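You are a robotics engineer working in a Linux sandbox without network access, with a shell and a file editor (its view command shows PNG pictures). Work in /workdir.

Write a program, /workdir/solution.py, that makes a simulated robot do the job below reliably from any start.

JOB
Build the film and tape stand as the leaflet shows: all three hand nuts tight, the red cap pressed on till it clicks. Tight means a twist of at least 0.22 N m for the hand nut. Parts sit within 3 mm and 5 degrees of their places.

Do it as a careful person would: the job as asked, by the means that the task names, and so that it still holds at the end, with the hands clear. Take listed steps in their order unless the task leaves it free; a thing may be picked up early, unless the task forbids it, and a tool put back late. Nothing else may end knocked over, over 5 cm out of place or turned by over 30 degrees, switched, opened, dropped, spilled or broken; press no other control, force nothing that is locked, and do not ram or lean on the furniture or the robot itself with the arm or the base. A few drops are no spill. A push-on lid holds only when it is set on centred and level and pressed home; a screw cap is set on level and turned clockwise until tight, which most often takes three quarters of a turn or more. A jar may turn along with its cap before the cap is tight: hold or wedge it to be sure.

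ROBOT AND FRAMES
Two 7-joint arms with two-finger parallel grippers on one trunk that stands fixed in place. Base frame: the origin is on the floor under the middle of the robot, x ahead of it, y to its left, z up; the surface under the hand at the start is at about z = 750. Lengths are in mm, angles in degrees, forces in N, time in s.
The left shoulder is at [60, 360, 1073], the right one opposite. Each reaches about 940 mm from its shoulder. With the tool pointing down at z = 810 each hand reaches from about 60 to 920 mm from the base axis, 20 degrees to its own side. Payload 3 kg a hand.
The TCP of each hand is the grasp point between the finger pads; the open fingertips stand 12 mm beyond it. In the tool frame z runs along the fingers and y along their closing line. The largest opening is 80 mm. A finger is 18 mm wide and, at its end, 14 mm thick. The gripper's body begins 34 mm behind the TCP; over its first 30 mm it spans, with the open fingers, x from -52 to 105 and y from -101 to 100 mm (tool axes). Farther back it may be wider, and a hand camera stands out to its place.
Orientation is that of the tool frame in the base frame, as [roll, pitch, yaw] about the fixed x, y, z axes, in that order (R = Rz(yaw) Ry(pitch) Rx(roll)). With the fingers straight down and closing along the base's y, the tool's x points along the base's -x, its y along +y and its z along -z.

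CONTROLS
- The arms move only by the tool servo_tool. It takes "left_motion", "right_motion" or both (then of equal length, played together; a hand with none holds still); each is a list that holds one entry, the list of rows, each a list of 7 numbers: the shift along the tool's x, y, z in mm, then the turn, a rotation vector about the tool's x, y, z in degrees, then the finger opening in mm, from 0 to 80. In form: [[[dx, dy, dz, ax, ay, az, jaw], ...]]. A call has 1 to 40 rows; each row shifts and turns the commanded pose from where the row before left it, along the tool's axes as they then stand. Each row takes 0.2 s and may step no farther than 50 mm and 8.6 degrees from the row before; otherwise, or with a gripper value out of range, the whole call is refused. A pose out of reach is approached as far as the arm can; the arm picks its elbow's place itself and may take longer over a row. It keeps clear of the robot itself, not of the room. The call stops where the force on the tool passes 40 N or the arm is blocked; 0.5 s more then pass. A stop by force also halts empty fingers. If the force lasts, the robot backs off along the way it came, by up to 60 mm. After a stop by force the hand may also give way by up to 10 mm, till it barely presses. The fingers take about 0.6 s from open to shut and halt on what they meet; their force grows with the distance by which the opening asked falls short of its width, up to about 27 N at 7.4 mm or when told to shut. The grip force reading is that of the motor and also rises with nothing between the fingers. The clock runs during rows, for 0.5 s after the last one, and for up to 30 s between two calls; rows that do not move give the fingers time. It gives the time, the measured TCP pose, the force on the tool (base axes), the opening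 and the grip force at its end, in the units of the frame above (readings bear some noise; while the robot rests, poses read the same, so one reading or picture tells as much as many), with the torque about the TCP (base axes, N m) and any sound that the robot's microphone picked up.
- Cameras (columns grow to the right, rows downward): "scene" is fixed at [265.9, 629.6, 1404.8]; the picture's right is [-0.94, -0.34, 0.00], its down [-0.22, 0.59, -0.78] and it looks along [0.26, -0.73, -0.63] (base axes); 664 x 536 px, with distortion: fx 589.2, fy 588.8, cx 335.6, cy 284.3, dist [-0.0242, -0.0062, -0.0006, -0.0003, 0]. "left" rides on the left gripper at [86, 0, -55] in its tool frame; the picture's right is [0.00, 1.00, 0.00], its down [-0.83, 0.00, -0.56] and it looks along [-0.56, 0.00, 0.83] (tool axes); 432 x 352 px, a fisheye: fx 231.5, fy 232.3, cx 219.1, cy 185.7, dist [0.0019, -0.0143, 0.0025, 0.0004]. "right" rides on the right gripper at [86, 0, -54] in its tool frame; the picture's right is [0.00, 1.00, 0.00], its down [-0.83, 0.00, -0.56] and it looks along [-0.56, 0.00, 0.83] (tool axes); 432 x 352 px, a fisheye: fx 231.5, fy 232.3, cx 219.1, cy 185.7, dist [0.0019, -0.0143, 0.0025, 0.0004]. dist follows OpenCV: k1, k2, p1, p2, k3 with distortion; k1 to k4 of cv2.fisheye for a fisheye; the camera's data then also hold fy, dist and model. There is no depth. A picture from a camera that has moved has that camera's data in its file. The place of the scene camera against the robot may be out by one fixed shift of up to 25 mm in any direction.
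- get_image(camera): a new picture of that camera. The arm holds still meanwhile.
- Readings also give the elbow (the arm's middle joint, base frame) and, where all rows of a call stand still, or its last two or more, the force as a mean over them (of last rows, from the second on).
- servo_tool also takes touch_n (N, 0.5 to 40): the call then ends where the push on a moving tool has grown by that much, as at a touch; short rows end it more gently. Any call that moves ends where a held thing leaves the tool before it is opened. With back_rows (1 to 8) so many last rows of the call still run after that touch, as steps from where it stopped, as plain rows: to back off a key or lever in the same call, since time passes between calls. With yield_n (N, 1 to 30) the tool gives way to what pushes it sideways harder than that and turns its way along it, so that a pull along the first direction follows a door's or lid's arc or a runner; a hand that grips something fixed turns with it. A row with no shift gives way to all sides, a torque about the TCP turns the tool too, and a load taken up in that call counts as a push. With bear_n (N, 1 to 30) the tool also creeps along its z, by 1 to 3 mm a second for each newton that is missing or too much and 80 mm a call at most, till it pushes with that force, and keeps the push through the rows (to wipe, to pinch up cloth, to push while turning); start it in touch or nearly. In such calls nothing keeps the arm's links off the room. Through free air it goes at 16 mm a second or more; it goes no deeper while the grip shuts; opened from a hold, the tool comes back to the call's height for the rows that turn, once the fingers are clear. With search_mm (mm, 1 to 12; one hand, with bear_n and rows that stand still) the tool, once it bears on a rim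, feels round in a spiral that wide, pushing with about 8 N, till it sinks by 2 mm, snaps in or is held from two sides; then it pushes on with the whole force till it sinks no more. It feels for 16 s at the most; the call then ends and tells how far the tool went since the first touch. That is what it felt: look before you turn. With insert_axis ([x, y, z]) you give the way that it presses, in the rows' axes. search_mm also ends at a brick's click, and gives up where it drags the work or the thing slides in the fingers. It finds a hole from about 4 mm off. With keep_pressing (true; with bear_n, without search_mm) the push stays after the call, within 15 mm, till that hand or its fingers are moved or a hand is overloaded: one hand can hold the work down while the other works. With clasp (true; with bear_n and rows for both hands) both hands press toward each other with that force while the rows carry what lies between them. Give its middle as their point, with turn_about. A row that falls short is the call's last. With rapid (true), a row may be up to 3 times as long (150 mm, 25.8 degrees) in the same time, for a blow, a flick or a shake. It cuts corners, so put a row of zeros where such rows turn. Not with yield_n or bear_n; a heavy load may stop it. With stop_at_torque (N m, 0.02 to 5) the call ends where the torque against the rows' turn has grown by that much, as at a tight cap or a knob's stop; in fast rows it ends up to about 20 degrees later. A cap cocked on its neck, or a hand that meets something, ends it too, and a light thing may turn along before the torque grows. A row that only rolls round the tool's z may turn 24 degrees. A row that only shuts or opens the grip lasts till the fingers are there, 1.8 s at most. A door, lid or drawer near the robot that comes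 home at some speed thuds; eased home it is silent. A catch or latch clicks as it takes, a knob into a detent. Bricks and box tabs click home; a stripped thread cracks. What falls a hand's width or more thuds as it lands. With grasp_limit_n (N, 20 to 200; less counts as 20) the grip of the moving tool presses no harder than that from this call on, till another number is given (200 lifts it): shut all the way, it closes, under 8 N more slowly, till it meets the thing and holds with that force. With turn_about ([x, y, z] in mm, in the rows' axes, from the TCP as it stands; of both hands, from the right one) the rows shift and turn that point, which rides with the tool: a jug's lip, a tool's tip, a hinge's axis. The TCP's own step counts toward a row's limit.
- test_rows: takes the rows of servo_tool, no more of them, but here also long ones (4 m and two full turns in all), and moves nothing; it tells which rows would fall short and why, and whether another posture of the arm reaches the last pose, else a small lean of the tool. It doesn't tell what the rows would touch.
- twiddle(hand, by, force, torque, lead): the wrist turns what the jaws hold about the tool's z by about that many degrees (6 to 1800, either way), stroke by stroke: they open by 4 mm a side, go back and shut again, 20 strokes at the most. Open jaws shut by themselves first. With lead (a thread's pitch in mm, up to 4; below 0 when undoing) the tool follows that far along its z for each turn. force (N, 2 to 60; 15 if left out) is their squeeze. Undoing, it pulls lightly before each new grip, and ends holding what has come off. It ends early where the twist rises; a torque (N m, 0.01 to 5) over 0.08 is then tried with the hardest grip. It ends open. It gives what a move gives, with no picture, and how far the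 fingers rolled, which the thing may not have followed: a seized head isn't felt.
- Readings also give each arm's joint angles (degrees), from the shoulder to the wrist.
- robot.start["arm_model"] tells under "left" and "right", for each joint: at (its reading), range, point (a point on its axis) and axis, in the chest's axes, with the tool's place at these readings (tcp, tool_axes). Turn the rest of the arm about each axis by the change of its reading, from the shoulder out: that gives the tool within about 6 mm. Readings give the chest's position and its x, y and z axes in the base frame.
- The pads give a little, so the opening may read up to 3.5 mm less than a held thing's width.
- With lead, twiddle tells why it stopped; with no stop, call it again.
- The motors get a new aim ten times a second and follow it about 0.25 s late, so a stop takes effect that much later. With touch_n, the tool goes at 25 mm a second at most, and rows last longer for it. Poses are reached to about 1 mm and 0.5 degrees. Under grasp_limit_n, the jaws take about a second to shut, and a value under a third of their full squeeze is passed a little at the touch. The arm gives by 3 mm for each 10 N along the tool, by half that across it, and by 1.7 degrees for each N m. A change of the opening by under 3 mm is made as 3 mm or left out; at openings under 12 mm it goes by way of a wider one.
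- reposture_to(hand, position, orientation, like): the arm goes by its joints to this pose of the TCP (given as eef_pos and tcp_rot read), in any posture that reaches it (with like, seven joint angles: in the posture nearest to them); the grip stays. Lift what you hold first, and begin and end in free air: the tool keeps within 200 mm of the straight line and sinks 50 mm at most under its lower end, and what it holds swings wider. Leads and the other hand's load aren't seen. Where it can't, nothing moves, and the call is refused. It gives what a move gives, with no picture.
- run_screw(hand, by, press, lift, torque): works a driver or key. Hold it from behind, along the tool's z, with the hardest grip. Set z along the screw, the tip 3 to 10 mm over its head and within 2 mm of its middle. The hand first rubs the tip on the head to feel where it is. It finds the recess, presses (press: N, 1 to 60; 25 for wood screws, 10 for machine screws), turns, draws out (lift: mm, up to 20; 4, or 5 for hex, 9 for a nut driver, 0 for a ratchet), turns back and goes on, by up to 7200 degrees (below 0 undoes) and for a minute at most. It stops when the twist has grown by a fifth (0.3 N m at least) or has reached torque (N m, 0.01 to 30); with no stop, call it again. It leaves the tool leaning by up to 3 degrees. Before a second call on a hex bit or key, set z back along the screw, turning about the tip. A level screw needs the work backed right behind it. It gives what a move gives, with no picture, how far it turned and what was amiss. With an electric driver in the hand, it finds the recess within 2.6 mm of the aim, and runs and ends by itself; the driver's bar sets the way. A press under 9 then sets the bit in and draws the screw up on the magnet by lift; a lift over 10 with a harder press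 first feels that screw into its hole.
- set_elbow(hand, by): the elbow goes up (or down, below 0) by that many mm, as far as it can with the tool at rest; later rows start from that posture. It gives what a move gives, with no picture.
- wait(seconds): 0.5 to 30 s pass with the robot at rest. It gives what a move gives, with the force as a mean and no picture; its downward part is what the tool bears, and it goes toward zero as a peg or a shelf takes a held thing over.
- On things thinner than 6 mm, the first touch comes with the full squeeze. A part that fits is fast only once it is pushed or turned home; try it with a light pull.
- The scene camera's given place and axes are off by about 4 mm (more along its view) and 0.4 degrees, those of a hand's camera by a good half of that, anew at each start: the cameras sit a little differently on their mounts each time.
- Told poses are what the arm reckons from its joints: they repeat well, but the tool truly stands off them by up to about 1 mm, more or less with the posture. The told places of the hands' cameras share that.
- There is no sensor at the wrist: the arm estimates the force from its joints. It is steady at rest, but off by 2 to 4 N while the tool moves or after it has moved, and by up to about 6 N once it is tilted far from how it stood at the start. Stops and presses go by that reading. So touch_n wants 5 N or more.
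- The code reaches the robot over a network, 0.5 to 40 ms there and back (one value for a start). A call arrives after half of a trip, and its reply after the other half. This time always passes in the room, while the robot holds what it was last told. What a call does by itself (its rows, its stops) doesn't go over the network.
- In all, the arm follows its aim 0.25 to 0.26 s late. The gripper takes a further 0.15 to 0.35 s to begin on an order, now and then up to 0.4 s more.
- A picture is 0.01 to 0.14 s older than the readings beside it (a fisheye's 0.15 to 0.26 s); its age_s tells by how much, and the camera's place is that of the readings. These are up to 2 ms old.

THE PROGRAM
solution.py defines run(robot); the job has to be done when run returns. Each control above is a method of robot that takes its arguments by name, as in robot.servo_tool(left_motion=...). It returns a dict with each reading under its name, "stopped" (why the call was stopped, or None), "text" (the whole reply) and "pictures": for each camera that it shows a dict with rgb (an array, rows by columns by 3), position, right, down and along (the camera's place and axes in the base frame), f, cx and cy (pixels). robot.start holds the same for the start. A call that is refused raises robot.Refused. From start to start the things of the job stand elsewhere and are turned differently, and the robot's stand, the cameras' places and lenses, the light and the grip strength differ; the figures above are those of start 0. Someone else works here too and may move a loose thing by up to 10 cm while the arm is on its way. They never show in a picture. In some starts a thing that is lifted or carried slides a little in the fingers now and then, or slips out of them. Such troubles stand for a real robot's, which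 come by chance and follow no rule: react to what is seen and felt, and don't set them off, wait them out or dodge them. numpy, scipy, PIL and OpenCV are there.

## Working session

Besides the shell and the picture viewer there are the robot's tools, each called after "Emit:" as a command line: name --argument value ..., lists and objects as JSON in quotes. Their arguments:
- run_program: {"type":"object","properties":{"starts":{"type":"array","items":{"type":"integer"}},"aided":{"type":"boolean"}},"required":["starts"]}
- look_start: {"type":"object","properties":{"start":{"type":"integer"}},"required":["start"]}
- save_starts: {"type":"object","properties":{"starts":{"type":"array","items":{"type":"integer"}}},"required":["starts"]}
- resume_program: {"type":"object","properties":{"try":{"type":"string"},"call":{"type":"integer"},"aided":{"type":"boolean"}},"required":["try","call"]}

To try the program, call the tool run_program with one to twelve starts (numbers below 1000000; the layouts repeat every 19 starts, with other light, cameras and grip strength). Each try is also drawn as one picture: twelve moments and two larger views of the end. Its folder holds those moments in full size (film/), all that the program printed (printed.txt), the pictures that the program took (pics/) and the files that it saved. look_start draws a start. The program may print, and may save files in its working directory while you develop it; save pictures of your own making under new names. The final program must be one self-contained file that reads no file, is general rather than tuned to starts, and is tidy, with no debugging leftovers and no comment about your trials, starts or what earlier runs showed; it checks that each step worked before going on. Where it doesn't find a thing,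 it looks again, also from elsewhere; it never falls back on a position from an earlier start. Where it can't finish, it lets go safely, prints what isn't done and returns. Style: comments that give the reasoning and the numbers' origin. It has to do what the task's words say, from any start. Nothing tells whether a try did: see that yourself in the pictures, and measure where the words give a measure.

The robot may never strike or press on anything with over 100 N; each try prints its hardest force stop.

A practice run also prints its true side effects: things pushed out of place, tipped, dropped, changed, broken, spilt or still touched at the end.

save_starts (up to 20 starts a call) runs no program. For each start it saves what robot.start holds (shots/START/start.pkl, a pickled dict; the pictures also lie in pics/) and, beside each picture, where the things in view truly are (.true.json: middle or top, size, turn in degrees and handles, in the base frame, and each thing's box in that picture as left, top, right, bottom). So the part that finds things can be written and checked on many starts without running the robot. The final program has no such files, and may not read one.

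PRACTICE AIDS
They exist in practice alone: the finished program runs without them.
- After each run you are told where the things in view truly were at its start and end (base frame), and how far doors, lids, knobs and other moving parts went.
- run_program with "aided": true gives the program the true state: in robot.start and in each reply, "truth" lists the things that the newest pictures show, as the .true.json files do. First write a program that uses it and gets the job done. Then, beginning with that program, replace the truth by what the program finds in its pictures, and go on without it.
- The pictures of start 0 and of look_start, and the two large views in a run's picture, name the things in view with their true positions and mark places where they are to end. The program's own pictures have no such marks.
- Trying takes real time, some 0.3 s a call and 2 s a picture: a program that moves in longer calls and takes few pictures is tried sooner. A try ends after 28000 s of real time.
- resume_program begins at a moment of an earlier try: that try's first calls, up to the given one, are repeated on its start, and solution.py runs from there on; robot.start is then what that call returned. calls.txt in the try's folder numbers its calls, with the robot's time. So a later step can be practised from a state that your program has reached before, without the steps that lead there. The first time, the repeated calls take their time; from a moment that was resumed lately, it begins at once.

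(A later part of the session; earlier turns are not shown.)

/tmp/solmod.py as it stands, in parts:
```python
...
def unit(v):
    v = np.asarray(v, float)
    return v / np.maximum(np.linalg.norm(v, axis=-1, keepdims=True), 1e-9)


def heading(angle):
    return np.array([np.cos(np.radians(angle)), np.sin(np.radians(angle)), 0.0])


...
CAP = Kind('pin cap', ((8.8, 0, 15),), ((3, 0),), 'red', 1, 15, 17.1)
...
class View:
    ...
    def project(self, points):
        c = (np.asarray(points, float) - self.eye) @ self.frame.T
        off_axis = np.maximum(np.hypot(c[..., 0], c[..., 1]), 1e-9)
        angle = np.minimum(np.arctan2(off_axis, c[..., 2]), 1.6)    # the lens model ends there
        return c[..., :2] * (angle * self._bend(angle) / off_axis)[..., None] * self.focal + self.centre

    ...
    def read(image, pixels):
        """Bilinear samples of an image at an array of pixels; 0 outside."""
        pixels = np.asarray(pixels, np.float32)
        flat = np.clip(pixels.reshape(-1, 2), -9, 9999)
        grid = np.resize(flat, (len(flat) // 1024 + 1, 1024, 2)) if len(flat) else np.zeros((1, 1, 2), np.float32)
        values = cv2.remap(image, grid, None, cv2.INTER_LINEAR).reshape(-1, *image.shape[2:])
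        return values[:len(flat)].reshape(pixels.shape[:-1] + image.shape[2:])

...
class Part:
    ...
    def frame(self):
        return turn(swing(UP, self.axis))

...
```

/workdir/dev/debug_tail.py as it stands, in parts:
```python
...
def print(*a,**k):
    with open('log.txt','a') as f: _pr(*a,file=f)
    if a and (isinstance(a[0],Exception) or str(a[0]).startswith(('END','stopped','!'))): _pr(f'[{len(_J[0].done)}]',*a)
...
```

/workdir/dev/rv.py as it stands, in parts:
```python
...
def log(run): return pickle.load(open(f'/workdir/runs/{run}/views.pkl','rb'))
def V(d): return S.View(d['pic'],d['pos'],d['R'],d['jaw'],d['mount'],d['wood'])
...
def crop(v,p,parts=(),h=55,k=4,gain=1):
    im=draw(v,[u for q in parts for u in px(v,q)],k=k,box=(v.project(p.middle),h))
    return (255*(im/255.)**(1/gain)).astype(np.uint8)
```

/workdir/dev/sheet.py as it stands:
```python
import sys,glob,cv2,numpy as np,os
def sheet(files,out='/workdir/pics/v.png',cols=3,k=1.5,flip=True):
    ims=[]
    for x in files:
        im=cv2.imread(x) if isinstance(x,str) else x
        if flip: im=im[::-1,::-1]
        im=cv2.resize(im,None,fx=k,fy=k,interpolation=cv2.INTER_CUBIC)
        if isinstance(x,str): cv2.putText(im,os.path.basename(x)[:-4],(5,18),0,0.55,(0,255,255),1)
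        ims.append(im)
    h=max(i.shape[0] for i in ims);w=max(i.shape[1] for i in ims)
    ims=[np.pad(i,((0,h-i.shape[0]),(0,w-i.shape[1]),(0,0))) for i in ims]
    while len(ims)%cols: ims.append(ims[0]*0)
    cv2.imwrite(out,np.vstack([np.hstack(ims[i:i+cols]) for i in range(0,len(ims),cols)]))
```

```bash
cd /workdir && for s in 63 71 85; do echo == $s; grep -n -B3 -A3 "other arm" runs/044_start$s/log.txt | cut -c1-260 | head -30; done; grep -n "BEGIN" runs/044_start63/log.txt | cut -c1-200; ls runs | tail -30
```

```text
== 63
5-  load v20 foot=[-0.5  0.1 95.9] ax=[ 0.1 -0. ] r=1.16
6-! drop film guide [-110.  161.] 774 40
7-    r t=89 c50 jaw [392.3 239.8 854.4] y68 F[ 1.8  1.1 -1. ] w43.2 g0.0  
8:    JOINTS [53.9, 37.8, 24.8, 75.8, -50.2, 91.0, 17.6] ['right hand out of reach, approached as far as the arm can: row 3 (row 3: the arm would meet the other arm; short by 4.0 mm and 0.0 degrees)']
9-  reposture None
10-  anyway v[32, 31, 24, 30] [415.  210.2 764. ] -> film guide m=[395.4 233.9 760.4] ax=[-37.5  43.3] r=1.15 t90 e150
11-  anyway v[31, 32, 33, 24] [365.  270.2 764. ] -> film guide m=[395.3 233.8 760.4] ax=[ 37.5 -43.4] r=1.15 t90 e182
--
13-SURVEY 16 of 16 [] 
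14-    [('red tape roll', 656, 302, 779), ('cover disc', 503, -181, 765), ('cover disc', 514, -309, 765), ('tape hub', 476, 307, 781), ('tape hub', 502, 464, 782), ('clear tape roll', 652, 454, 780), ('film seat', 615, -249, 766), ('film cone', 624, -158, 772)
15-! found film guide m=[395.2 233.6 760.1] ax=[-37.6  43.3] r=1.15 90 {(395.0, 234.0, 760.0): 90}
16:    JOINTS [11.3, 26.6, 65.0, 100.0, -47.8, 91.9, -16.3] ['right hand out of reach, approached as far as the arm can: row 25 (row 25: the arm would meet the other arm; short by 9.0 mm and 2.0 degrees)']
17-  reposture None
18:    JOINTS [27.8, 19.8, 41.7, 97.7, -36.6, 83.7, -11.9] ['right hand out of reach, approached as far as the arm can: row 16 (row 16: the arm would meet the other arm; short by 21.0 mm and 7.0 degrees)']
19-the right hand does not reach its goal
20-    r t=212 c102 jaw [ 393.4  139.6 1070.3] y91 F[ 0.3 -2.3  0.1] w43.0 g0.0  
21-    r t=213 c103 jaw [ 393.4  139.6 1070.3] y91 F[ 0.3 -2.3  0.1] w43.0 g0.2  
--
26-SURVEY 16 of 16 [] 
27-    [('red tape roll', 656, 302, 779), ('cover disc', 514, -309, 765), ('cover disc', 503, -181, 765), ('tape hub', 476, 307, 781), ('tape hub', 502, 464, 782), ('clear tape roll', 652, 454, 780), ('film seat', 615, -249, 765), ('film cone', 624, -158, 772)
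28-! found film guide m=[395.  233.6 760. ] ax=[ 37.4 -43.4] r=1.15 90 {(395.0, 234.0, 760.0): 90}
29:    JOINTS [14.0, 29.5, 64.9, 97.0, -49.9, 94.5, -16.8] ['right hand out of reach, approached as far as the arm can: row 26 (row 26: the arm would meet the other arm; short by 21.0 mm and 5.0 degrees)']
30-  reposture None
31:    JOINTS [29.5, 22.3, 42.0, 94.8, -38.6, 86.2, -13.3] ['right hand out of reach, approached as far as the arm can: row 16 (row 16: the arm would meet the other arm; short by 14.0 mm and 5.0 degrees)']
32-the right hand does not reach its goal
33-    r t=342 c157 jaw [ 390.3  151.  1069.5] y93 F[-0.4 -1.8 -0.8] w43.0 g0.1  
34-    r t=343 c158 jaw [ 390.3  151.  1069.5] y93 F[-0.4 -1.8 -0.8] w43.0 g0.0  
--
39-SURVEY 16 of 16 [] 
40-    [('red tape roll', 656, 302, 779), ('cover disc', 514, -309, 765), ('cover disc', 503, -181, 765), ('tape hub', 476, 307, 781), ('tape hub', 502, 464, 781), ('black film roll', 628, -355, 803), ('clear tape roll', 652, 454, 780), ('film seat', 615, -249
== 71
9-SURVEY 16 of 16 [] 
10-    [('red tape roll', 668, 196, 779), ('cover disc', 515, -454, 765), ('cover disc', 514, -285, 765), ('black film roll', 670, -485, 804), ('tape hub', 523, 200, 781), ('tape hub', 439, 321, 780), ('clear tape roll', 733, 326, 780), ('film cone', 645, -219
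11-! found film guide m=[ 382.6 -179.5  760.3] ax=[-2.1 57.3] r=1.19 90 {(382.0, -180.0, 760.0): 90}
12:    JOINTS [26.6, 33.0, 47.1, 80.7, -30.7, 103.9, -2.3] ['left hand out of reach, approached as far as the arm can: row 14 (row 14: the arm would meet the other arm; short by 32.0 mm and 5.0 degrees)']
13-  reposture None
14:    JOINTS [31.4, 33.1, 40.6, 77.5, -28.5, 102.6, -0.3] ['left hand out of reach, approached as far as the arm can: row 17 (row 17: the arm would meet the other arm; short by 21.0 mm and 5.0 degrees)']
15-the left hand does not reach its goal
16-    l t=200 c100 jaw [ 396.5 -149.1 1069.9] y-72 F[-1.1  0.9  0.5] w42.9 g0.1  
17-    l t=201 c101 jaw [ 396.5 -149.1 1069.8] y-72 F[-1.2  0.8  0.6] w42.9 g0.1  
--
20-SURVEY 16 of 16 [] 
21-    [('red tape roll', 668, 196, 779), ('cover disc', 515, -454, 765), ('cover disc', 514, -285, 765), ('black film roll', 671, -485, 804), ('tape hub', 523, 200, 781), ('clear tape roll', 733, 326, 780), ('tape hub', 443, 322, 780), ('film cone', 645, -220
22-! found film guide m=[ 382.8 -179.6  759.8] ax=[-2.1 57.3] r=1.20 90 {(382.0, -180.0, 760.0): 90}
23:    JOINTS [21.9, 39.7, 57.6, 77.6, -37.7, 108.3, 1.0] ['left hand out of reach, approached as far as the arm can: row 14 (row 14: the arm would meet the other arm; short by 27.0 mm and 4.0 degrees)']
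24-  reposture None
25:    JOINTS [33.5, 33.9, 39.2, 75.5, -28.5, 103.8, -2.0] ['left hand out of reach, approached as far as the arm can: row 17 (row 17: the arm would meet the other arm; short by 17.0 mm and 4.0 degrees)']
26-the left hand does not reach its goal
27-    l t=319 c154 jaw [ 393.8 -155.  1071.1] y-74 F[-0.7  2.1  2.6] w42.9 g0.0  
28-    l t=320 c155 jaw [ 393.9 -154.9 1071.1] y-74 F[-0.8  2.   2.5] w42.9 g0.0  
--
31-SURVEY 16 of 16 [] 
32-    [('red tape roll', 668, 196, 779), ('cover disc', 515, -454, 765), ('cover disc', 514, -285, 765), ('black film roll', 670, -485, 804), ('tape hub', 523, 200, 781), ('clear tape roll', 733, 327, 780), ('tape hub', 442, 324, 779), ('film cone', 645, -220
33-! found film guide m=[ 382.8 -179.5  759.7] ax=[  2.1 -57.3] r=1.20 90 {(382.0, -180.0, 760.0): 90}
34:    JOINTS [21.3, 39.4, 58.7, 78.2, -38.1, 108.5, 1.0] ['left hand out of reach, approached as far as the arm can: row 14 (row 14: the arm would meet the other arm; short by 27.0 mm and 4.0 degrees)']
35-  reposture None
36:    JOINTS [32.7, 33.5, 39.5, 76.7, -28.4, 103.2, -1.0] ['left hand out of reach, approached as far as the arm can: row 17 (row 17: the arm would meet the other arm; short by 21.0 mm and 5.0 degrees)']
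37-the left hand does not reach its goal
38-    l t=436 c208 jaw [ 394.3 -151.3 1068.1] y-73 F[0.3 1.7 2.3] w42.9 g0.1  
39-    l t=437 c209 jaw [ 394.2 -151.4 1068.1] y-73 F[0.3 1.8 2.2] w42.9 g0.1  
--
== 85
3-    r t=73 c44 touch [ 653.  -500.   857.3] y-0 F[ 0.8  1.  -0.3] w77.0 g0.0  
4-    r t=75 c45 jaw [ 652.7 -500.3  857.2] y-1 F[ 0.9  1.1 -1.6] w54.7 g39.2  
5-  load v20 foot=[ -0.3   0.6 100.7] ax=[0.1 0.1] r=0.89
6:    JOINTS [32.8, 28.7, 26.9, 106.4, -31.9, 69.4, 23.2] ['right hand out of reach, approached as far as the arm can: row 1 (row 1: the arm would meet the other arm; short by 8.0 mm and 5.0 degrees)']
7-  reposture None
8:    JOINTS [32.9, 29.1, 27.0, 105.9, -32.0, 70.2, 22.7] ['right hand out of reach, approached as far as the arm can: row 1 (row 1: the arm would meet the other arm; short by 7.0 mm and 5.0 degrees)']
9-the right hand does not reach its goal
10-    r t=103 c54 jaw [415.2  92.6 900. ] y53 F[ 0.4 -1.2 -3.7] w79.8 g0.0  
11:    JOINTS [32.9, 29.2, 27.0, 105.9, -32.0, 70.2, 22.7] ['right hand out of reach, approached as far as the arm can: row 1 (row 1: the arm would meet the other arm; short by 20.0 mm and 0.0 degrees)']
12-  grip v21 right film seat m=[ 813.9 -439.1  761.5] ax=[-0. -0.] r=1.10 tcp=[ 813.9 -439.1  770. ] yaw=28 lean=[ 0. -0.] spare=39
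13-    r t=114 c60 touch [ 814.3 -439.1  769.8] y28 F[-1.1 -0.7 -0.3] w58.7 g0.0  
14-    r t=116 c61 jaw [ 814.2 -439.6  769.7] y28 F[-1.2 -0.8  0.6] w36.2 g38.5  
1:BEGIN [524.   60.2 765.9   0.1] [array([ 0.2, -0.6, -6. , -0. , -0.1,  0. ]), array([ 2.4, -0.2, -1.6,  0.2, -0.1,  0. ])] [757.7  60.2   0.1  27.5] 16 c 40
037_start71
037_start72
037_start73
037_start74
037_start79
037_start80
037_start84
037_start85
037_start94
038_start73
039_start5
040_start14
041_start16
042_start57
042_start58
042_start59
042_start63
042_start64
042_start67
042_start68
042_start69
043_start58
044_start58
044_start59
044_start63
044_start71
044_start74
044_start75
044_start80
044_start85
```

```bash
cd /workdir && cat dev/plan.py dev/planall.py dev/rv.py dev/lib.py; cat /tmp/x8.py
```

```text
from rv import *
from solmod import *
np.set_printoptions(precision=1,suppress=True,linewidth=200)
class R:
    start={s+k:v for s,g in(('left',1),('right',-1)) for k,v in (('_eef_pos',[400,430*g,1070]),('_tcp_rot',[180,0,180]),('_joint angles',[0]*7),('_gripper_width',80))}
def job(run,call=39):
    j=Job(R);d=pickle.load(open(f'/workdir/runs/{run}/state{call}.pkl','rb'))
    j.base=d['h'][1][2];j.active=j.hands[d['act']];j.sheet=d['sheet'];j.done=list(STEPS[:d['n']]);j.loose=[Part(K[n],m,a) for n,m,a in d['loose']]
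    j.overview=[View(*v) for v in pickle.load(open(f'/workdir/runs/{run}/overview.pkl','rb'))]
    return j
from plan import *
import json,time,glob
def layout(s):
    T={}
    for f in glob.glob(f'/workdir/shots/{s}/pics/*.true.json'):
        j=json.load(open(f));j=j if isinstance(j,list) else j.get('things',j)
        for t in j: T[(t['name'],*t['centre'])]=t
    J=Job(R);g=[t for t in T.values() if t['name']=='film guide'][0]['centre'];b=np.array([g[0]-190,g[1]+300,766,0.])
    J.base=b;J.sheet=np.array([b[0]+233,b[1],0,28.]);J.loose=[Part(K[t['name']],np.array(t['centre'],float)) for t in T.values()];return J
out=[]
def note(c,kind,tag=''):
    if c.cost>14 or tag: out.append(f"{tag}{kind.name.split()[-1]}:{c.hand.side[0]}({c.cost:.0f},y{c.pose.yaw:.0f},p{np.linalg.norm(c.pose.lean):.0f},s{c.hand.spare_reach(c.pose):.0f})")
def pick(j,part,step):
    for _ in range(5):
        c=j.choose_hand(part,step)
        if c: break
        j.make_way(part)
    note(c,part.kind,'' if step else 'CLEAR ');h=c.hand;j.active=h;h.aim=h.pose=j.source=c.pose;h.load=c.pose.to_tool(part);j.loose.remove(part);return h
def travel(j,h,g,jaw=None): h.aim=h.pose=g
def move(h,*g,**o):
    if g: h.aim=h.pose=g[-1]
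def drag(j,p,t,s): out.append(f'DRAG {s.round()} cost{t.cost:.0f} y{t.pose.yaw:.0f} p{np.linalg.norm(t.pose.lean):.0f}');p.middle=p.middle+s
Job.drag=drag
Job.pick=pick;Job.travel=travel;Hand.move=move;Hand.measure_load=lambda h:None;Job.plain=lambda j,s,r:True
_sd=Job.set_down
def sd(j,h,away=False):
    _sd(j,h,away);p=j.loose[-1];p.middle=p.middle+3*UP;out.append(f'down{(p.middle-j.base[:3])[:2].round()}')
Job.set_down=sd
if __name__=='__main__':
  for s in map(int,sys.argv[1:]) if sys.argv[1:] else range(19):
    J=layout(s);out.clear();t0=time.time()
    try:
        for step in STEPS:
            h=J.fetch(step);c=J.choose_place(h,h.load,step)
            if c.cost>14: note(c,step[0],'place ')
            h.aim=c.pose;h.load=None;J.done.append(step)
    except Trouble as t: out.append('FAIL '+str(t))
    print(s,f'{time.time()-t0:.0f}s',' '.join(out))
import sys,pickle,cv2,numpy as np
sys.path.insert(0,'/workdir/dev')
from lib import *
from sheet import sheet
S=load();K={k.name:k for k in S.KINDS}
def log(run): return pickle.load(open(f'/workdir/runs/{run}/views.pkl','rb'))
def V(d): return S.View(d['pic'],d['pos'],d['R'],d['jaw'],d['mount'],d['wood'])
def held(d,load=None):
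    n,m,a=load or d['load'];return S.Part(K[n],d['pos']+d['R']@m,d['R']@a)
def px(v,p): return v.project(p.middle+S.part_outline(v,p.kind,p.middle,p.frame)[0]@p.frame.T)
def crop(v,p,parts=(),h=55,k=4,gain=1):
    im=draw(v,[u for q in parts for u in px(v,q)],k=k,box=(v.project(p.middle),h))
    return (255*(im/255.)**(1/gain)).astype(np.uint8)
import glob,pickle,numpy as np,cv2,sys,types
def load(upto='z'):
    src=''.join(open(f).read() for f in sorted(glob.glob('/workdir/src/*.py')) if f.split('/')[-1][0]<=upto)
    import os;t=f'/tmp/solmod{os.getpid()}';open(t,'w').write(src);os.replace(t,'/tmp/solmod.py')
    sys.path.insert(0,'/tmp'); import importlib,solmod; return importlib.reload(solmod)
STARTS=[19,21,22,24,26,27,32,37]
def data(s): return pickle.load(open(f'/workdir/runs/013_start{s}/data.pkl','rb'))
def draw(view,pts=(),k=3,box=None,color=(0,255,0)):
    im=cv2.resize(view.picture['rgb'][...,::-1],None,fx=k,fy=k,interpolation=cv2.INTER_CUBIC)
    for u in pts:
        cv2.circle(im,(int((u[0]+.5)*k*16-8),int((u[1]+.5)*k*16-8)),16,color,-1,cv2.LINE_AA,4)
    if box is not None:
        c,h=box; im=cv2.getRectSubPix(im,(int(2*h*k),int(2*h*k)),(float((c[0]+.5)*k),float((c[1]+.5)*k)))
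    return im
def prepared(S,s,cache={}):
    D=data(s);out={}
    for side in('left','right'):
        vs=[v for v in D['views'] if v['side']==side]
        for v in vs: v['V']=S.View(v['pic'],v['pos'],v['R'],v['jaw'],np.zeros(6),np.array([.15,.3,0]))
        cal=[v['V'] for v in vs if v['tag']=='cal']
        b0=S.rough_base(cal);b,m,q=S.calibrate(cal,b0);w=S.wood_tint(cal,b)
        for v in vs: v['V'].set_mount(m);v['V'].set_wood(w)
        out[side]=dict(b0=b0,b=b,m=m,q=q,w=w,nb=sum(S.rough_base([c]) is not None for c in cal))
    D['cal']=out;return D
def _truth(kind):
    T={}
    for d in _LOG[-1:]:
        for t in d['truth'] or ():
            if t['name']==kind.name: T[tuple(t['centre'])]=t.get('tilt')
    return T
def build(self):
    self.begin()
    rng=np.random.default_rng(int(abs(self.hands[0].robot.start['left_eef_pos'][0]*10)))
    others=[SPACER,CAP,NUT,PAD,SPACER,CAP,SEAT,CONE]
    kinds=[FILM if rng.uniform()<.7 else GUIDE,others[rng.integers(len(others))]]
    for kind in kinds:
        step=next(s for s in STEPS if s[0] is kind)
        try:
            part=min((p for p in self.loose if p.kind is kind),key=lambda p:getattr(self.choose_hand(p,None),'cost',1e3))
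            h=self.pick(part,None);obs=self.obstacles();orig=[p.middle.copy() for p in self.loose]
            plate=kind not in(FILM,GUIDE,SPACER,CAP) and rng.uniform()<.6
            for k in range(2000):
                spot=(rng.uniform(-50,50),rng.uniform(-160,160)) if plate else (rng.uniform(-160,200),rng.uniform(-400,400))
                yaw=h.bearing(self.base[:3])+rng.uniform(-60,60);lean=(rng.uniform(0,25)*heading(rng.uniform(0,360)) if plate else 40*heading(rng.uniform(0,360)) if kind.height>50 else 60*heading(yaw+90))
                p=Pose(on_base(self.base,[*spot,0]),yaw,lean);p=p.at(p.pos+(p.pos-p.to_world(h.load).middle)*[1,1,0])
                p=p.raised(TABLE_Z+(45 if plate or kind.height<50 else 24)+k/50-p.to_world(h.load).bottom);w=p.to_world(h.load)
                fall=w.middle+unit(w.axis*[1,1,0])*kind.height/2
                if clearance(h,p,80,obs,h.load)>12 and h.spare_reach(p)>10 and not h.cramped(p) and (plate or np.linalg.norm(obs[:,:2]-fall[:2],axis=1).min()>kind.size+10): break
            self.travel(h,p);print('! drop',kind.name,np.round(spot),round(h.held.bottom),round(h.held.tilt));h.let_go(p.pos[2]+60,opening(kind))
            need=True
            for k in range(5):
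                try:
                    if need: self.survey();need=False
                    parts=[p for p in self.loose if p.kind is kind and not any(np.linalg.norm(p.middle-o)<10 for o in orig)]
                    if not parts: print('! not found',_truth(kind));break
                    print('! found',_f(parts[0]),round(parts[0].tilt),_truth(kind))
                    h=self.pick(parts[0],step);a=angle_between(h.load.axis,-UP);print('! held',round(a),_truth(kind))
                    self.set_down(h)
                    if a<6: print('! OK');break
                except Trouble as t:
                    print(t);self.free_hand(step);need=True
        except Trouble as t: print(t);self.active.let_go(1000,80)
    self.park(self.active)
Job.build=build
```

```bash
cd /workdir && cat dev/ed.py dev/show.py; grep -n "anyway" runs/04[24]_*/log.txt | grep -E "cap|nut|seat|cone" | cut -c1-200; grep -h "found\|held\|drop" runs/044_start63/log.txt | cut -c1-200
```

```text
def sub(path,old,new,count=1):
    p='/workdir/src/'+path.removesuffix('.py')+'.py';s=open(p).read()
    assert s.count(old)>=1,(path,old[:60])
    assert count!=1 or s.count(old)==1,(path,'ambiguous',old[:60])
    open(p,'w').write(s.replace(old,new))
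def between(path,a,b,new):
    p='/workdir/src/'+path.removesuffix('.py')+'.py';s=open(p).read()
    i=s.index(a);j=s.index(b,i+1) if b else len(s)
    open(p,'w').write(s[:i]+new+s[j:])
import sys,pickle,cv2,numpy as np
sys.path.insert(0,'/workdir/dev')
from sheet import sheet
run=sys.argv[1];L=pickle.load(open(f'/workdir/runs/{run}/views.pkl','rb'))
idx=[int(x) for x in sys.argv[2].split(',')]
crop=len(sys.argv)>3
ims=[]
for i in idx:
    im=L[i]['pic']['rgb'][...,::-1].copy()
    if crop: im=im[110:330,110:330].copy()
    k=float(sys.argv[3]) if crop else 1.2
    im=cv2.resize(im,None,fx=k,fy=k,interpolation=cv2.INTER_CUBIC)[::-1,::-1].copy()
    cv2.putText(im,f'v{i}',(5,18),0,0.6,(0,255,255),2);ims.append(im)
sheet(ims,cols=3,k=1,flip=False)
runs/042_start57/log.txt:82:  anyway v[59, 60, 61, 62, 63] [ 643.7 -158.2  763.8] -> pin cap m=[ 644.6 -156.7  763.2] ax=[0. 0.] r=1.16 t180 e194
runs/042_start57/log.txt:93:  anyway v[89, 90, 91, 92, 93] [ 645.7 -156.1  762.8] -> pin cap m=[ 644.5 -156.6  763.3] ax=[0. 0.] r=1.17 t180 e193
runs/042_start63/log.txt:83:  anyway v[91, 88, 92, 89] [575.   70.2 774. ] -> film cone m=[568.7  71.1 782.9] ax=[0.5 0.3] r=1.21 t1 e196
runs/042_start63/log.txt:84:  anyway v[99, 100, 101, 102, 103] [568.7  71.1 782.9] -> film cone m=[568.1  70.9 782.7] ax=[0.  0.4] r=1.21 t0 e433
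runs/044_start59/log.txt:46:  anyway v[58, 64, 65, 59] [660.  160.6 786. ] -> film cone m=[659.1 159.9 783.2] ax=[0.3 0.6] r=1.16 t1 e194
runs/044_start59/log.txt:47:  anyway v[66, 67, 68, 69, 70] [659.1 159.9 783.2] -> film cone m=[659.  160.2 782.6] ax=[0.4 0.1] r=1.16 t0 e371
runs/044_start63/log.txt:85:  anyway v[150, 151, 152, 153, 154] [365.1 370.6 759.2] -> pin cap m=[363.5 370.  758.7] ax=[ 47.6 -31.6] r=1.10 t85 e170
runs/044_start63/log.txt:99:  anyway v[158, 159, 160, 161, 162] [328.9  93.4 758.2] -> pin cap m=[328.9  95.6 758.8] ax=[ -1.  -57.2] r=1.16 t86 e174
runs/044_start63/log.txt:114:  anyway v[166, 167, 168, 169, 170] [328.4  62.5 760.7] -> pin cap m=[335.5  58.  757.1] ax=[-0.  0.] r=1.13 t180 e191
runs/044_start63/log.txt:129:  anyway v[176, 177, 178, 179, 180] [335.1  56.7 758.9] -> pin cap m=[333.9  56.3 757.4] ax=[ 0. -0.] r=1.10 t180 e186
runs/044_start63/log.txt:143:  anyway v[184, 185, 186, 187, 188] [333.6  57.5 757.3] -> pin cap m=[333.2  57.1 757.3] ax=[-0.  0.] r=1.19 t0 e187
runs/044_start75/log.txt:42:  anyway v[67, 68, 69, 70, 71] [ 434.  -469.9  759.8] -> pin cap m=[ 434.1 -470.2  758.3] ax=[54.6 17. ] r=1.06 t87 e164
runs/044_start75/log.txt:59:  anyway v[75, 76, 77, 78, 79] [ 327.1 -233.9  757. ] -> pin cap m=[ 326.6 -235.5  758. ] ax=[ 2.2 57. ] r=1.14 t84 e168
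runs/044_start75/log.txt:73:  anyway v[83, 84, 85, 86, 87] [323.6  77.  760.8] -> pin cap m=[330.4  81.  756.9] ax=[0. 0.] r=1.13 t0 e166
runs/044_start80/log.txt:52:  anyway v[50, 56, 57, 51] [540.   90.4 774. ] -> hand nut m=[539.5  92.4 775.8] ax=[-0.  0.] r=1.06 t0 e124
runs/044_start80/log.txt:53:  anyway v[63, 62, 60, 59] [ 425.  -629.6  756. ] -> hand nut m=[ 422.8 -612.8  772.1] ax=[53.  -4.5] r=0.84 t68 e6
runs/044_start80/log.txt:54:  anyway v[57, 56, 50, 51] [850.  185.4 845. ] -> hand nut m=[863.5 180.5 857.3] ax=[-28.9  20.8] r=0.42 t38 e-20
runs/044_start80/log.txt:55:  anyway v[65, 64, 58, 59] [ 850.  -264.6  845. ] -> hand nut m=[ 856.5 -263.2  855.6] ax=[33.9 15.1] r=0.57 t140 e-16
runs/044_start80/log.txt:56:  anyway v[53, 57] [230.  155.4 845. ] -> hand nut m=[232.8 149.4 858.8] ax=[52.4  0.4] r=1.33 t114 e55
runs/044_start80/log.txt:58:  anyway v[66, 67, 68, 69, 70] [539.5  92.4 775.8] -> hand nut m=[539.8  92.1 774.1] ax=[-0. -0.] r=1.00 t0 e197
runs/044_start85/log.txt:18:  anyway v[31, 37, 38, 23] [560.    0.4 774. ] -> film seat m=[557.3  -2.9 777.5] ax=[ 0.6 -0.2] r=1.15 t1 e244
runs/044_start85/log.txt:19:  anyway v[25, 24, 27, 23] [ 430.  -339.6  756. ] -> film seat m=[ 435.6 -342.3  772.5] ax=[51.  -7.3] r=0.29 t64 e-20
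runs/044_start85/log.txt:20:  anyway v[32, 36, 31, 33] [850.  325.4 845. ] -> film seat m=[844.1 352.8 873.8] ax=[-35.3 -18.8] r=0.27 t44 e-20
runs/044_start85/log.txt:21:  anyway v[28, 29, 23] [ 850.  -679.6  845. ] -> film seat m=[ 855.6 -661.4  865.1] ax=[50.9 -6. ] r=0.43 t116 e-13
runs/044_start85/log.txt:22:  anyway v[36, 32, 33] [675.  595.4 786. ] -> film seat m=[670.3 595.6 806.7] ax=[-22.5 -27.6] r=0.20 t38 e-15
runs/044_start85/log.txt:23:  anyway v[39, 40, 41, 42, 43] [557.3  -2.9 777.5] -> film seat m=[558.4  -2.  776.5] ax=[ 0.1 -0.1] r=1.14 t0 e488
! drop film guide [-110.  161.] 774 40
! found film guide m=[395.2 233.6 760.1] ax=[-37.6  43.3] r=1.15 90 {(395.0, 234.0, 760.0): 90}
! found film guide m=[395.  233.6 760. ] ax=[ 37.4 -43.4] r=1.15 90 {(395.0, 234.0, 760.0): 90}
! found film guide m=[395.  233.7 760. ] ax=[ 37.5 -43.3] r=1.15 90 {(395.0, 234.0, 760.0): 90}
! found film guide m=[395.1 233.6 760.2] ax=[-37.5  43.4] r=1.16 90 {(395.0, 234.0, 760.0): 90}
! found film guide m=[395.1 233.8 760.1] ax=[-37.5  43.3] r=1.15 90 {(395.0, 234.0, 760.0): 90}
! drop pin cap [-155.  333.] 797 60
! found pin cap m=[363.5 370.  758.7] ax=[ 47.6 -31.6] r=1.10 85 {(365.0, 370.0, 759.0): 87}
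! held 61 {(365.0, 370.0, 809.0): 87}
! found pin cap m=[328.9  95.6 758.8] ax=[ -1.  -57.2] r=1.16 86 {(329.0, 95.0, 759.0): 87}
! held 47 {(331.0, 95.0, 809.0): 87}
! found pin cap m=[335.5  58.  757.1] ax=[-0.  0.] r=1.13 180 {(334.0, 58.0, 759.0): 0}
! held 141 {(334.0, 57.0, 808.0): 0}
! found pin cap m=[333.9  56.3 757.4] ax=[ 0. -0.] r=1.10 180 {(334.0, 56.0, 759.0): 0}
! held 141 {(334.0, 57.0, 808.0): 0}
! found pin cap m=[333.2  57.1 757.3] ax=[-0.  0.] r=1.19 0 {(333.0, 57.0, 759.0): 0}
! held 0 {(332.0, 56.0, 808.0): 0}
```

```bash
cd /workdir && cat > /tmp/c1.py <<'E'
from rv import *
from solmod import *
ims=[]
for run,ids,m in (('042_start57',range(59,64),[644.6,-156.7,763.2]),('044_start63',range(166,171),[335.5,58,757.1]),('044_start63',range(184,189),[333.2,57.1,757.3]),('044_start75',range(83,88),[330.4,81,756.9])):
    L=log(run);p=Part(CAP,np.array(m))
    for i in ids:
        v=V(L[i]);ims.append(crop(v,p,[],h=28,k=4))
sheet(ims,cols=5,k=1,flip=False)
E
dev/py /tmp/c1.py; sed -n 75,95p runs/042_start57/log.txt | cut -c1-160 | grep -v "^    "
```

```text
  load v47 foot=[-0.9  0.3 96.2] ax=[ 0.  -0.4] r=1.18
! drop film guide [-175.  141.] 774 40
! reposture None
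  anyway v[54, 55, 56, 57, 58] [ 695.8 -146.6  762.9] -> brass spacer m=[ 696.7 -144.7  762.3] ax=[-0. -0.] r=1.17 t0 e176
  anyway v[59, 60, 61, 62, 63] [ 643.7 -158.2  763.8] -> pin cap m=[ 644.6 -156.7  763.2] ax=[0. 0.] r=1.16 t180 e194
  anyway v[49, 48, 50, 51] [ 855.  -374.2  845. ] -> black film roll m=[ 887.7 -372.7  846.5] ax=[52.  -7.3] r=0.62 t66 e-11
  anyway v[51, 52, 53, 48] [855.   85.8 845. ] -> black film roll m=[902.3  67.6 841.7] ax=[ 47.3 -15.9] r=0.70 t61 e22
  anyway v[49, 48, 50] [ 855.  -539.2  845. ] -> black film roll m=[ 892.  -528.7  846.3] ax=[45.2 20.2] r=0.74 t60 e5
! reposture None
  anyway v[64, 65, 66, 67, 68] [ 892.  -528.7  846.3] -> black film roll m=[ 926.3 -539.2  798.2] ax=[  6.1 -45.9] r=0.15 t54 e-25
  anyway v[53] [355.   25.8 800. ] -> film guide m=[324.6  26.2 784. ] ax=[ 54.1 -18.7] r=1.14 t88 e33
  anyway v[69, 70, 71, 72, 73] [324.6  26.2 784. ] -> film guide m=[320.2  12.1 760. ] ax=[ 52.4 -23.2] r=1.16 t90 e258
! reposture None
  anyway v[84, 85, 86, 87, 88] [ 696.6 -148.5  759.4] -> brass spacer m=[ 696.7 -144.6  762.5] ax=[-0.  0.] r=1.18 t0 e182
  anyway v[89, 90, 91, 92, 93] [ 645.7 -156.1  762.8] -> pin cap m=[ 644.5 -156.6  763.3] ax=[0. 0.] r=1.17 t180 e193
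  anyway v[79, 74, 53, 80] [355.   -4.2 764. ] -> film guide m=[319.3  10.5 759.6] ax=[ 52.6 -22.8] r=1.19 t90 e143
  anyway v[79, 74, 80, 83] [285.   25.8 764. ] -> film guide m=[319.2  10.5 760. ] ax=[-52.5  23. ] r=1.18 t90 e153
```

View /workdir/pics/v.png

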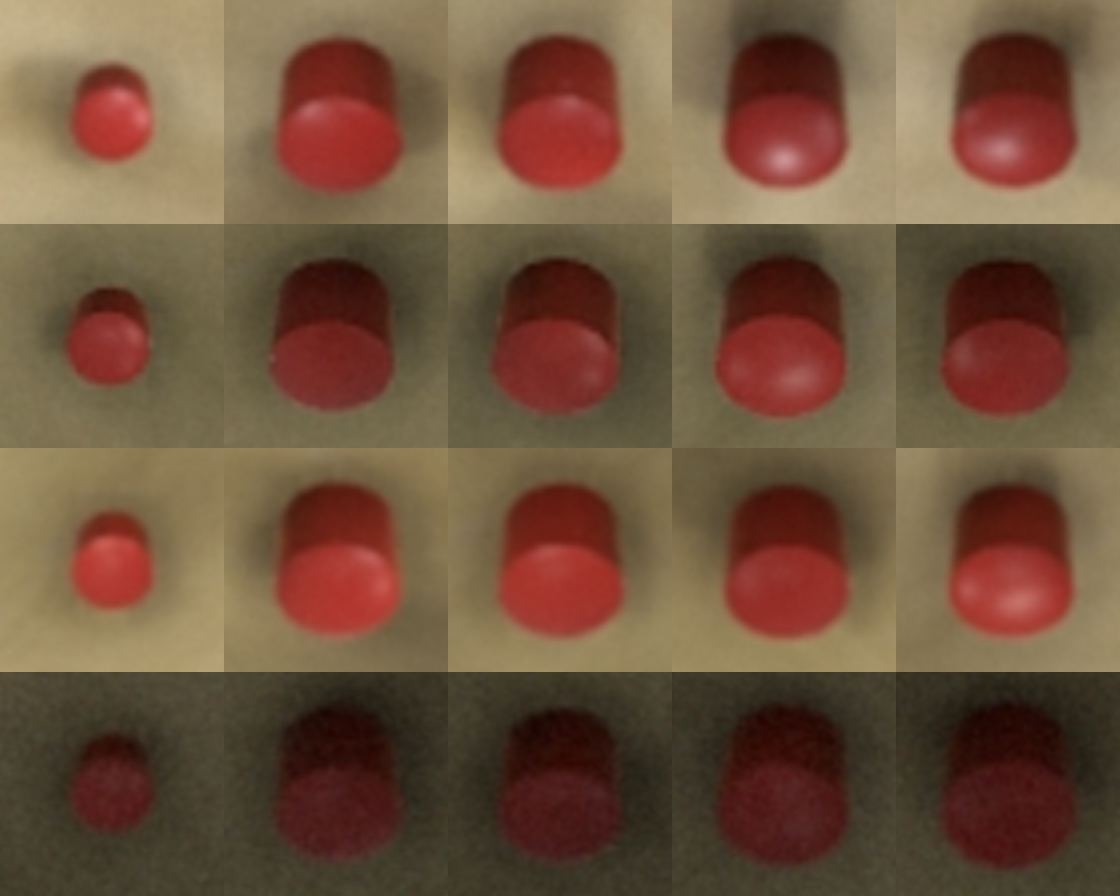

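```bash
cd /workdir && cat > /tmp/c1.py <<'E'
from rv import *
from solmod import *
ims=[]
def hollow(views,part,end):
    c=part.middle+end*part.axis*part.kind.height/2
    out=[]
    ring=np.array([heading(a) for a in range(0,360,30)])@part.frame.T
    for v in views:
        f=unit(v.eye-c)@part.axis*end
        if f>0.3:
            a,b=(v.read(v.tint,v.project(c+r*ring))[:,2] for r in(1.5,6))
            out.append((round(f,2),round(float(np.median(a)-np.median(b)),2)))
    return out
for run,ids,m,ax in (('042_start57',range(59,64),[644.6,-156.7,763.2],[0,0,1]),('044_start63',range(166,171),[335.5,58,757.1],[0,0,1]),('044_start63',range(184,189),[333.2,57.1,757.3],[0,0,1]),('044_start75',range(83,88),[330.4,81,756.9],[0,0,1]),
  ('044_start63',range(150,155),[363.5,370,758.7],[47.6,-31.6,5]),('044_start63',range(158,163),[328.9,95.6,758.8],[-1,-57.2,4]),('044_start75',range(67,72),[434.1,-470.2,758.3],[54.6,17,3]),('044_start75',range(75,80),[326.6,-235.5,758],[2.2,57,6])):
    L=log(run);p=Part(CAP,np.array(m),unit(ax));vs=[V(L[i]) for i in ids]
    print(run,'top',hollow(vs,p,1),'foot',hollow(vs,p,-1))
    if ax[0]:
      for v in vs: ims.append(crop(v,p,[],h=28,k=4))
sheet(ims,cols=5,k=1,flip=False)
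E
dev/py /tmp/c1.py
```

```text
042_start57 top [(np.float64(0.9), 0.02), (np.float64(0.74), -0.02), (np.float64(0.74), -0.05), (np.float64(0.74), 0.23), (np.float64(0.74), 0.42)] foot []
044_start63 top [(np.float64(0.91), 0.01), (np.float64(0.72), -0.04), (np.float64(0.75), -0.06), (np.float64(0.78), 0.13), (np.float64(0.75), -0.03)] foot []
044_start63 top [(np.float64(0.9), 0.07), (np.float64(0.73), -0.06), (np.float64(0.73), -0.02), (np.float64(0.74), -0.05), (np.float64(0.74), 0.19)] foot []
044_start75 top [(np.float64(0.9), 0.01), (np.float64(0.74), -0.04), (np.float64(0.73), -0.07), (np.float64(0.76), 0.07), (np.float64(0.79), -0.06)] foot []
044_start63 top [(np.float64(0.3), -0.12), (np.float64(0.48), -0.0)] foot [(np.float64(0.41), -0.5), (np.float64(0.33), -0.52)]
044_start63 top [(np.float64(0.4), -0.14), (np.float64(0.39), -0.01)] foot [(np.float64(0.33), -0.6), (np.float64(0.43), -0.92)]
044_start75 top [(np.float64(0.44), -0.09)] foot [(np.float64(0.44), -0.76), (np.float64(0.36), -0.92)]
044_start75 top [(np.float64(0.56), -0.07)] foot [(np.float64(0.48), -0.87)]
```

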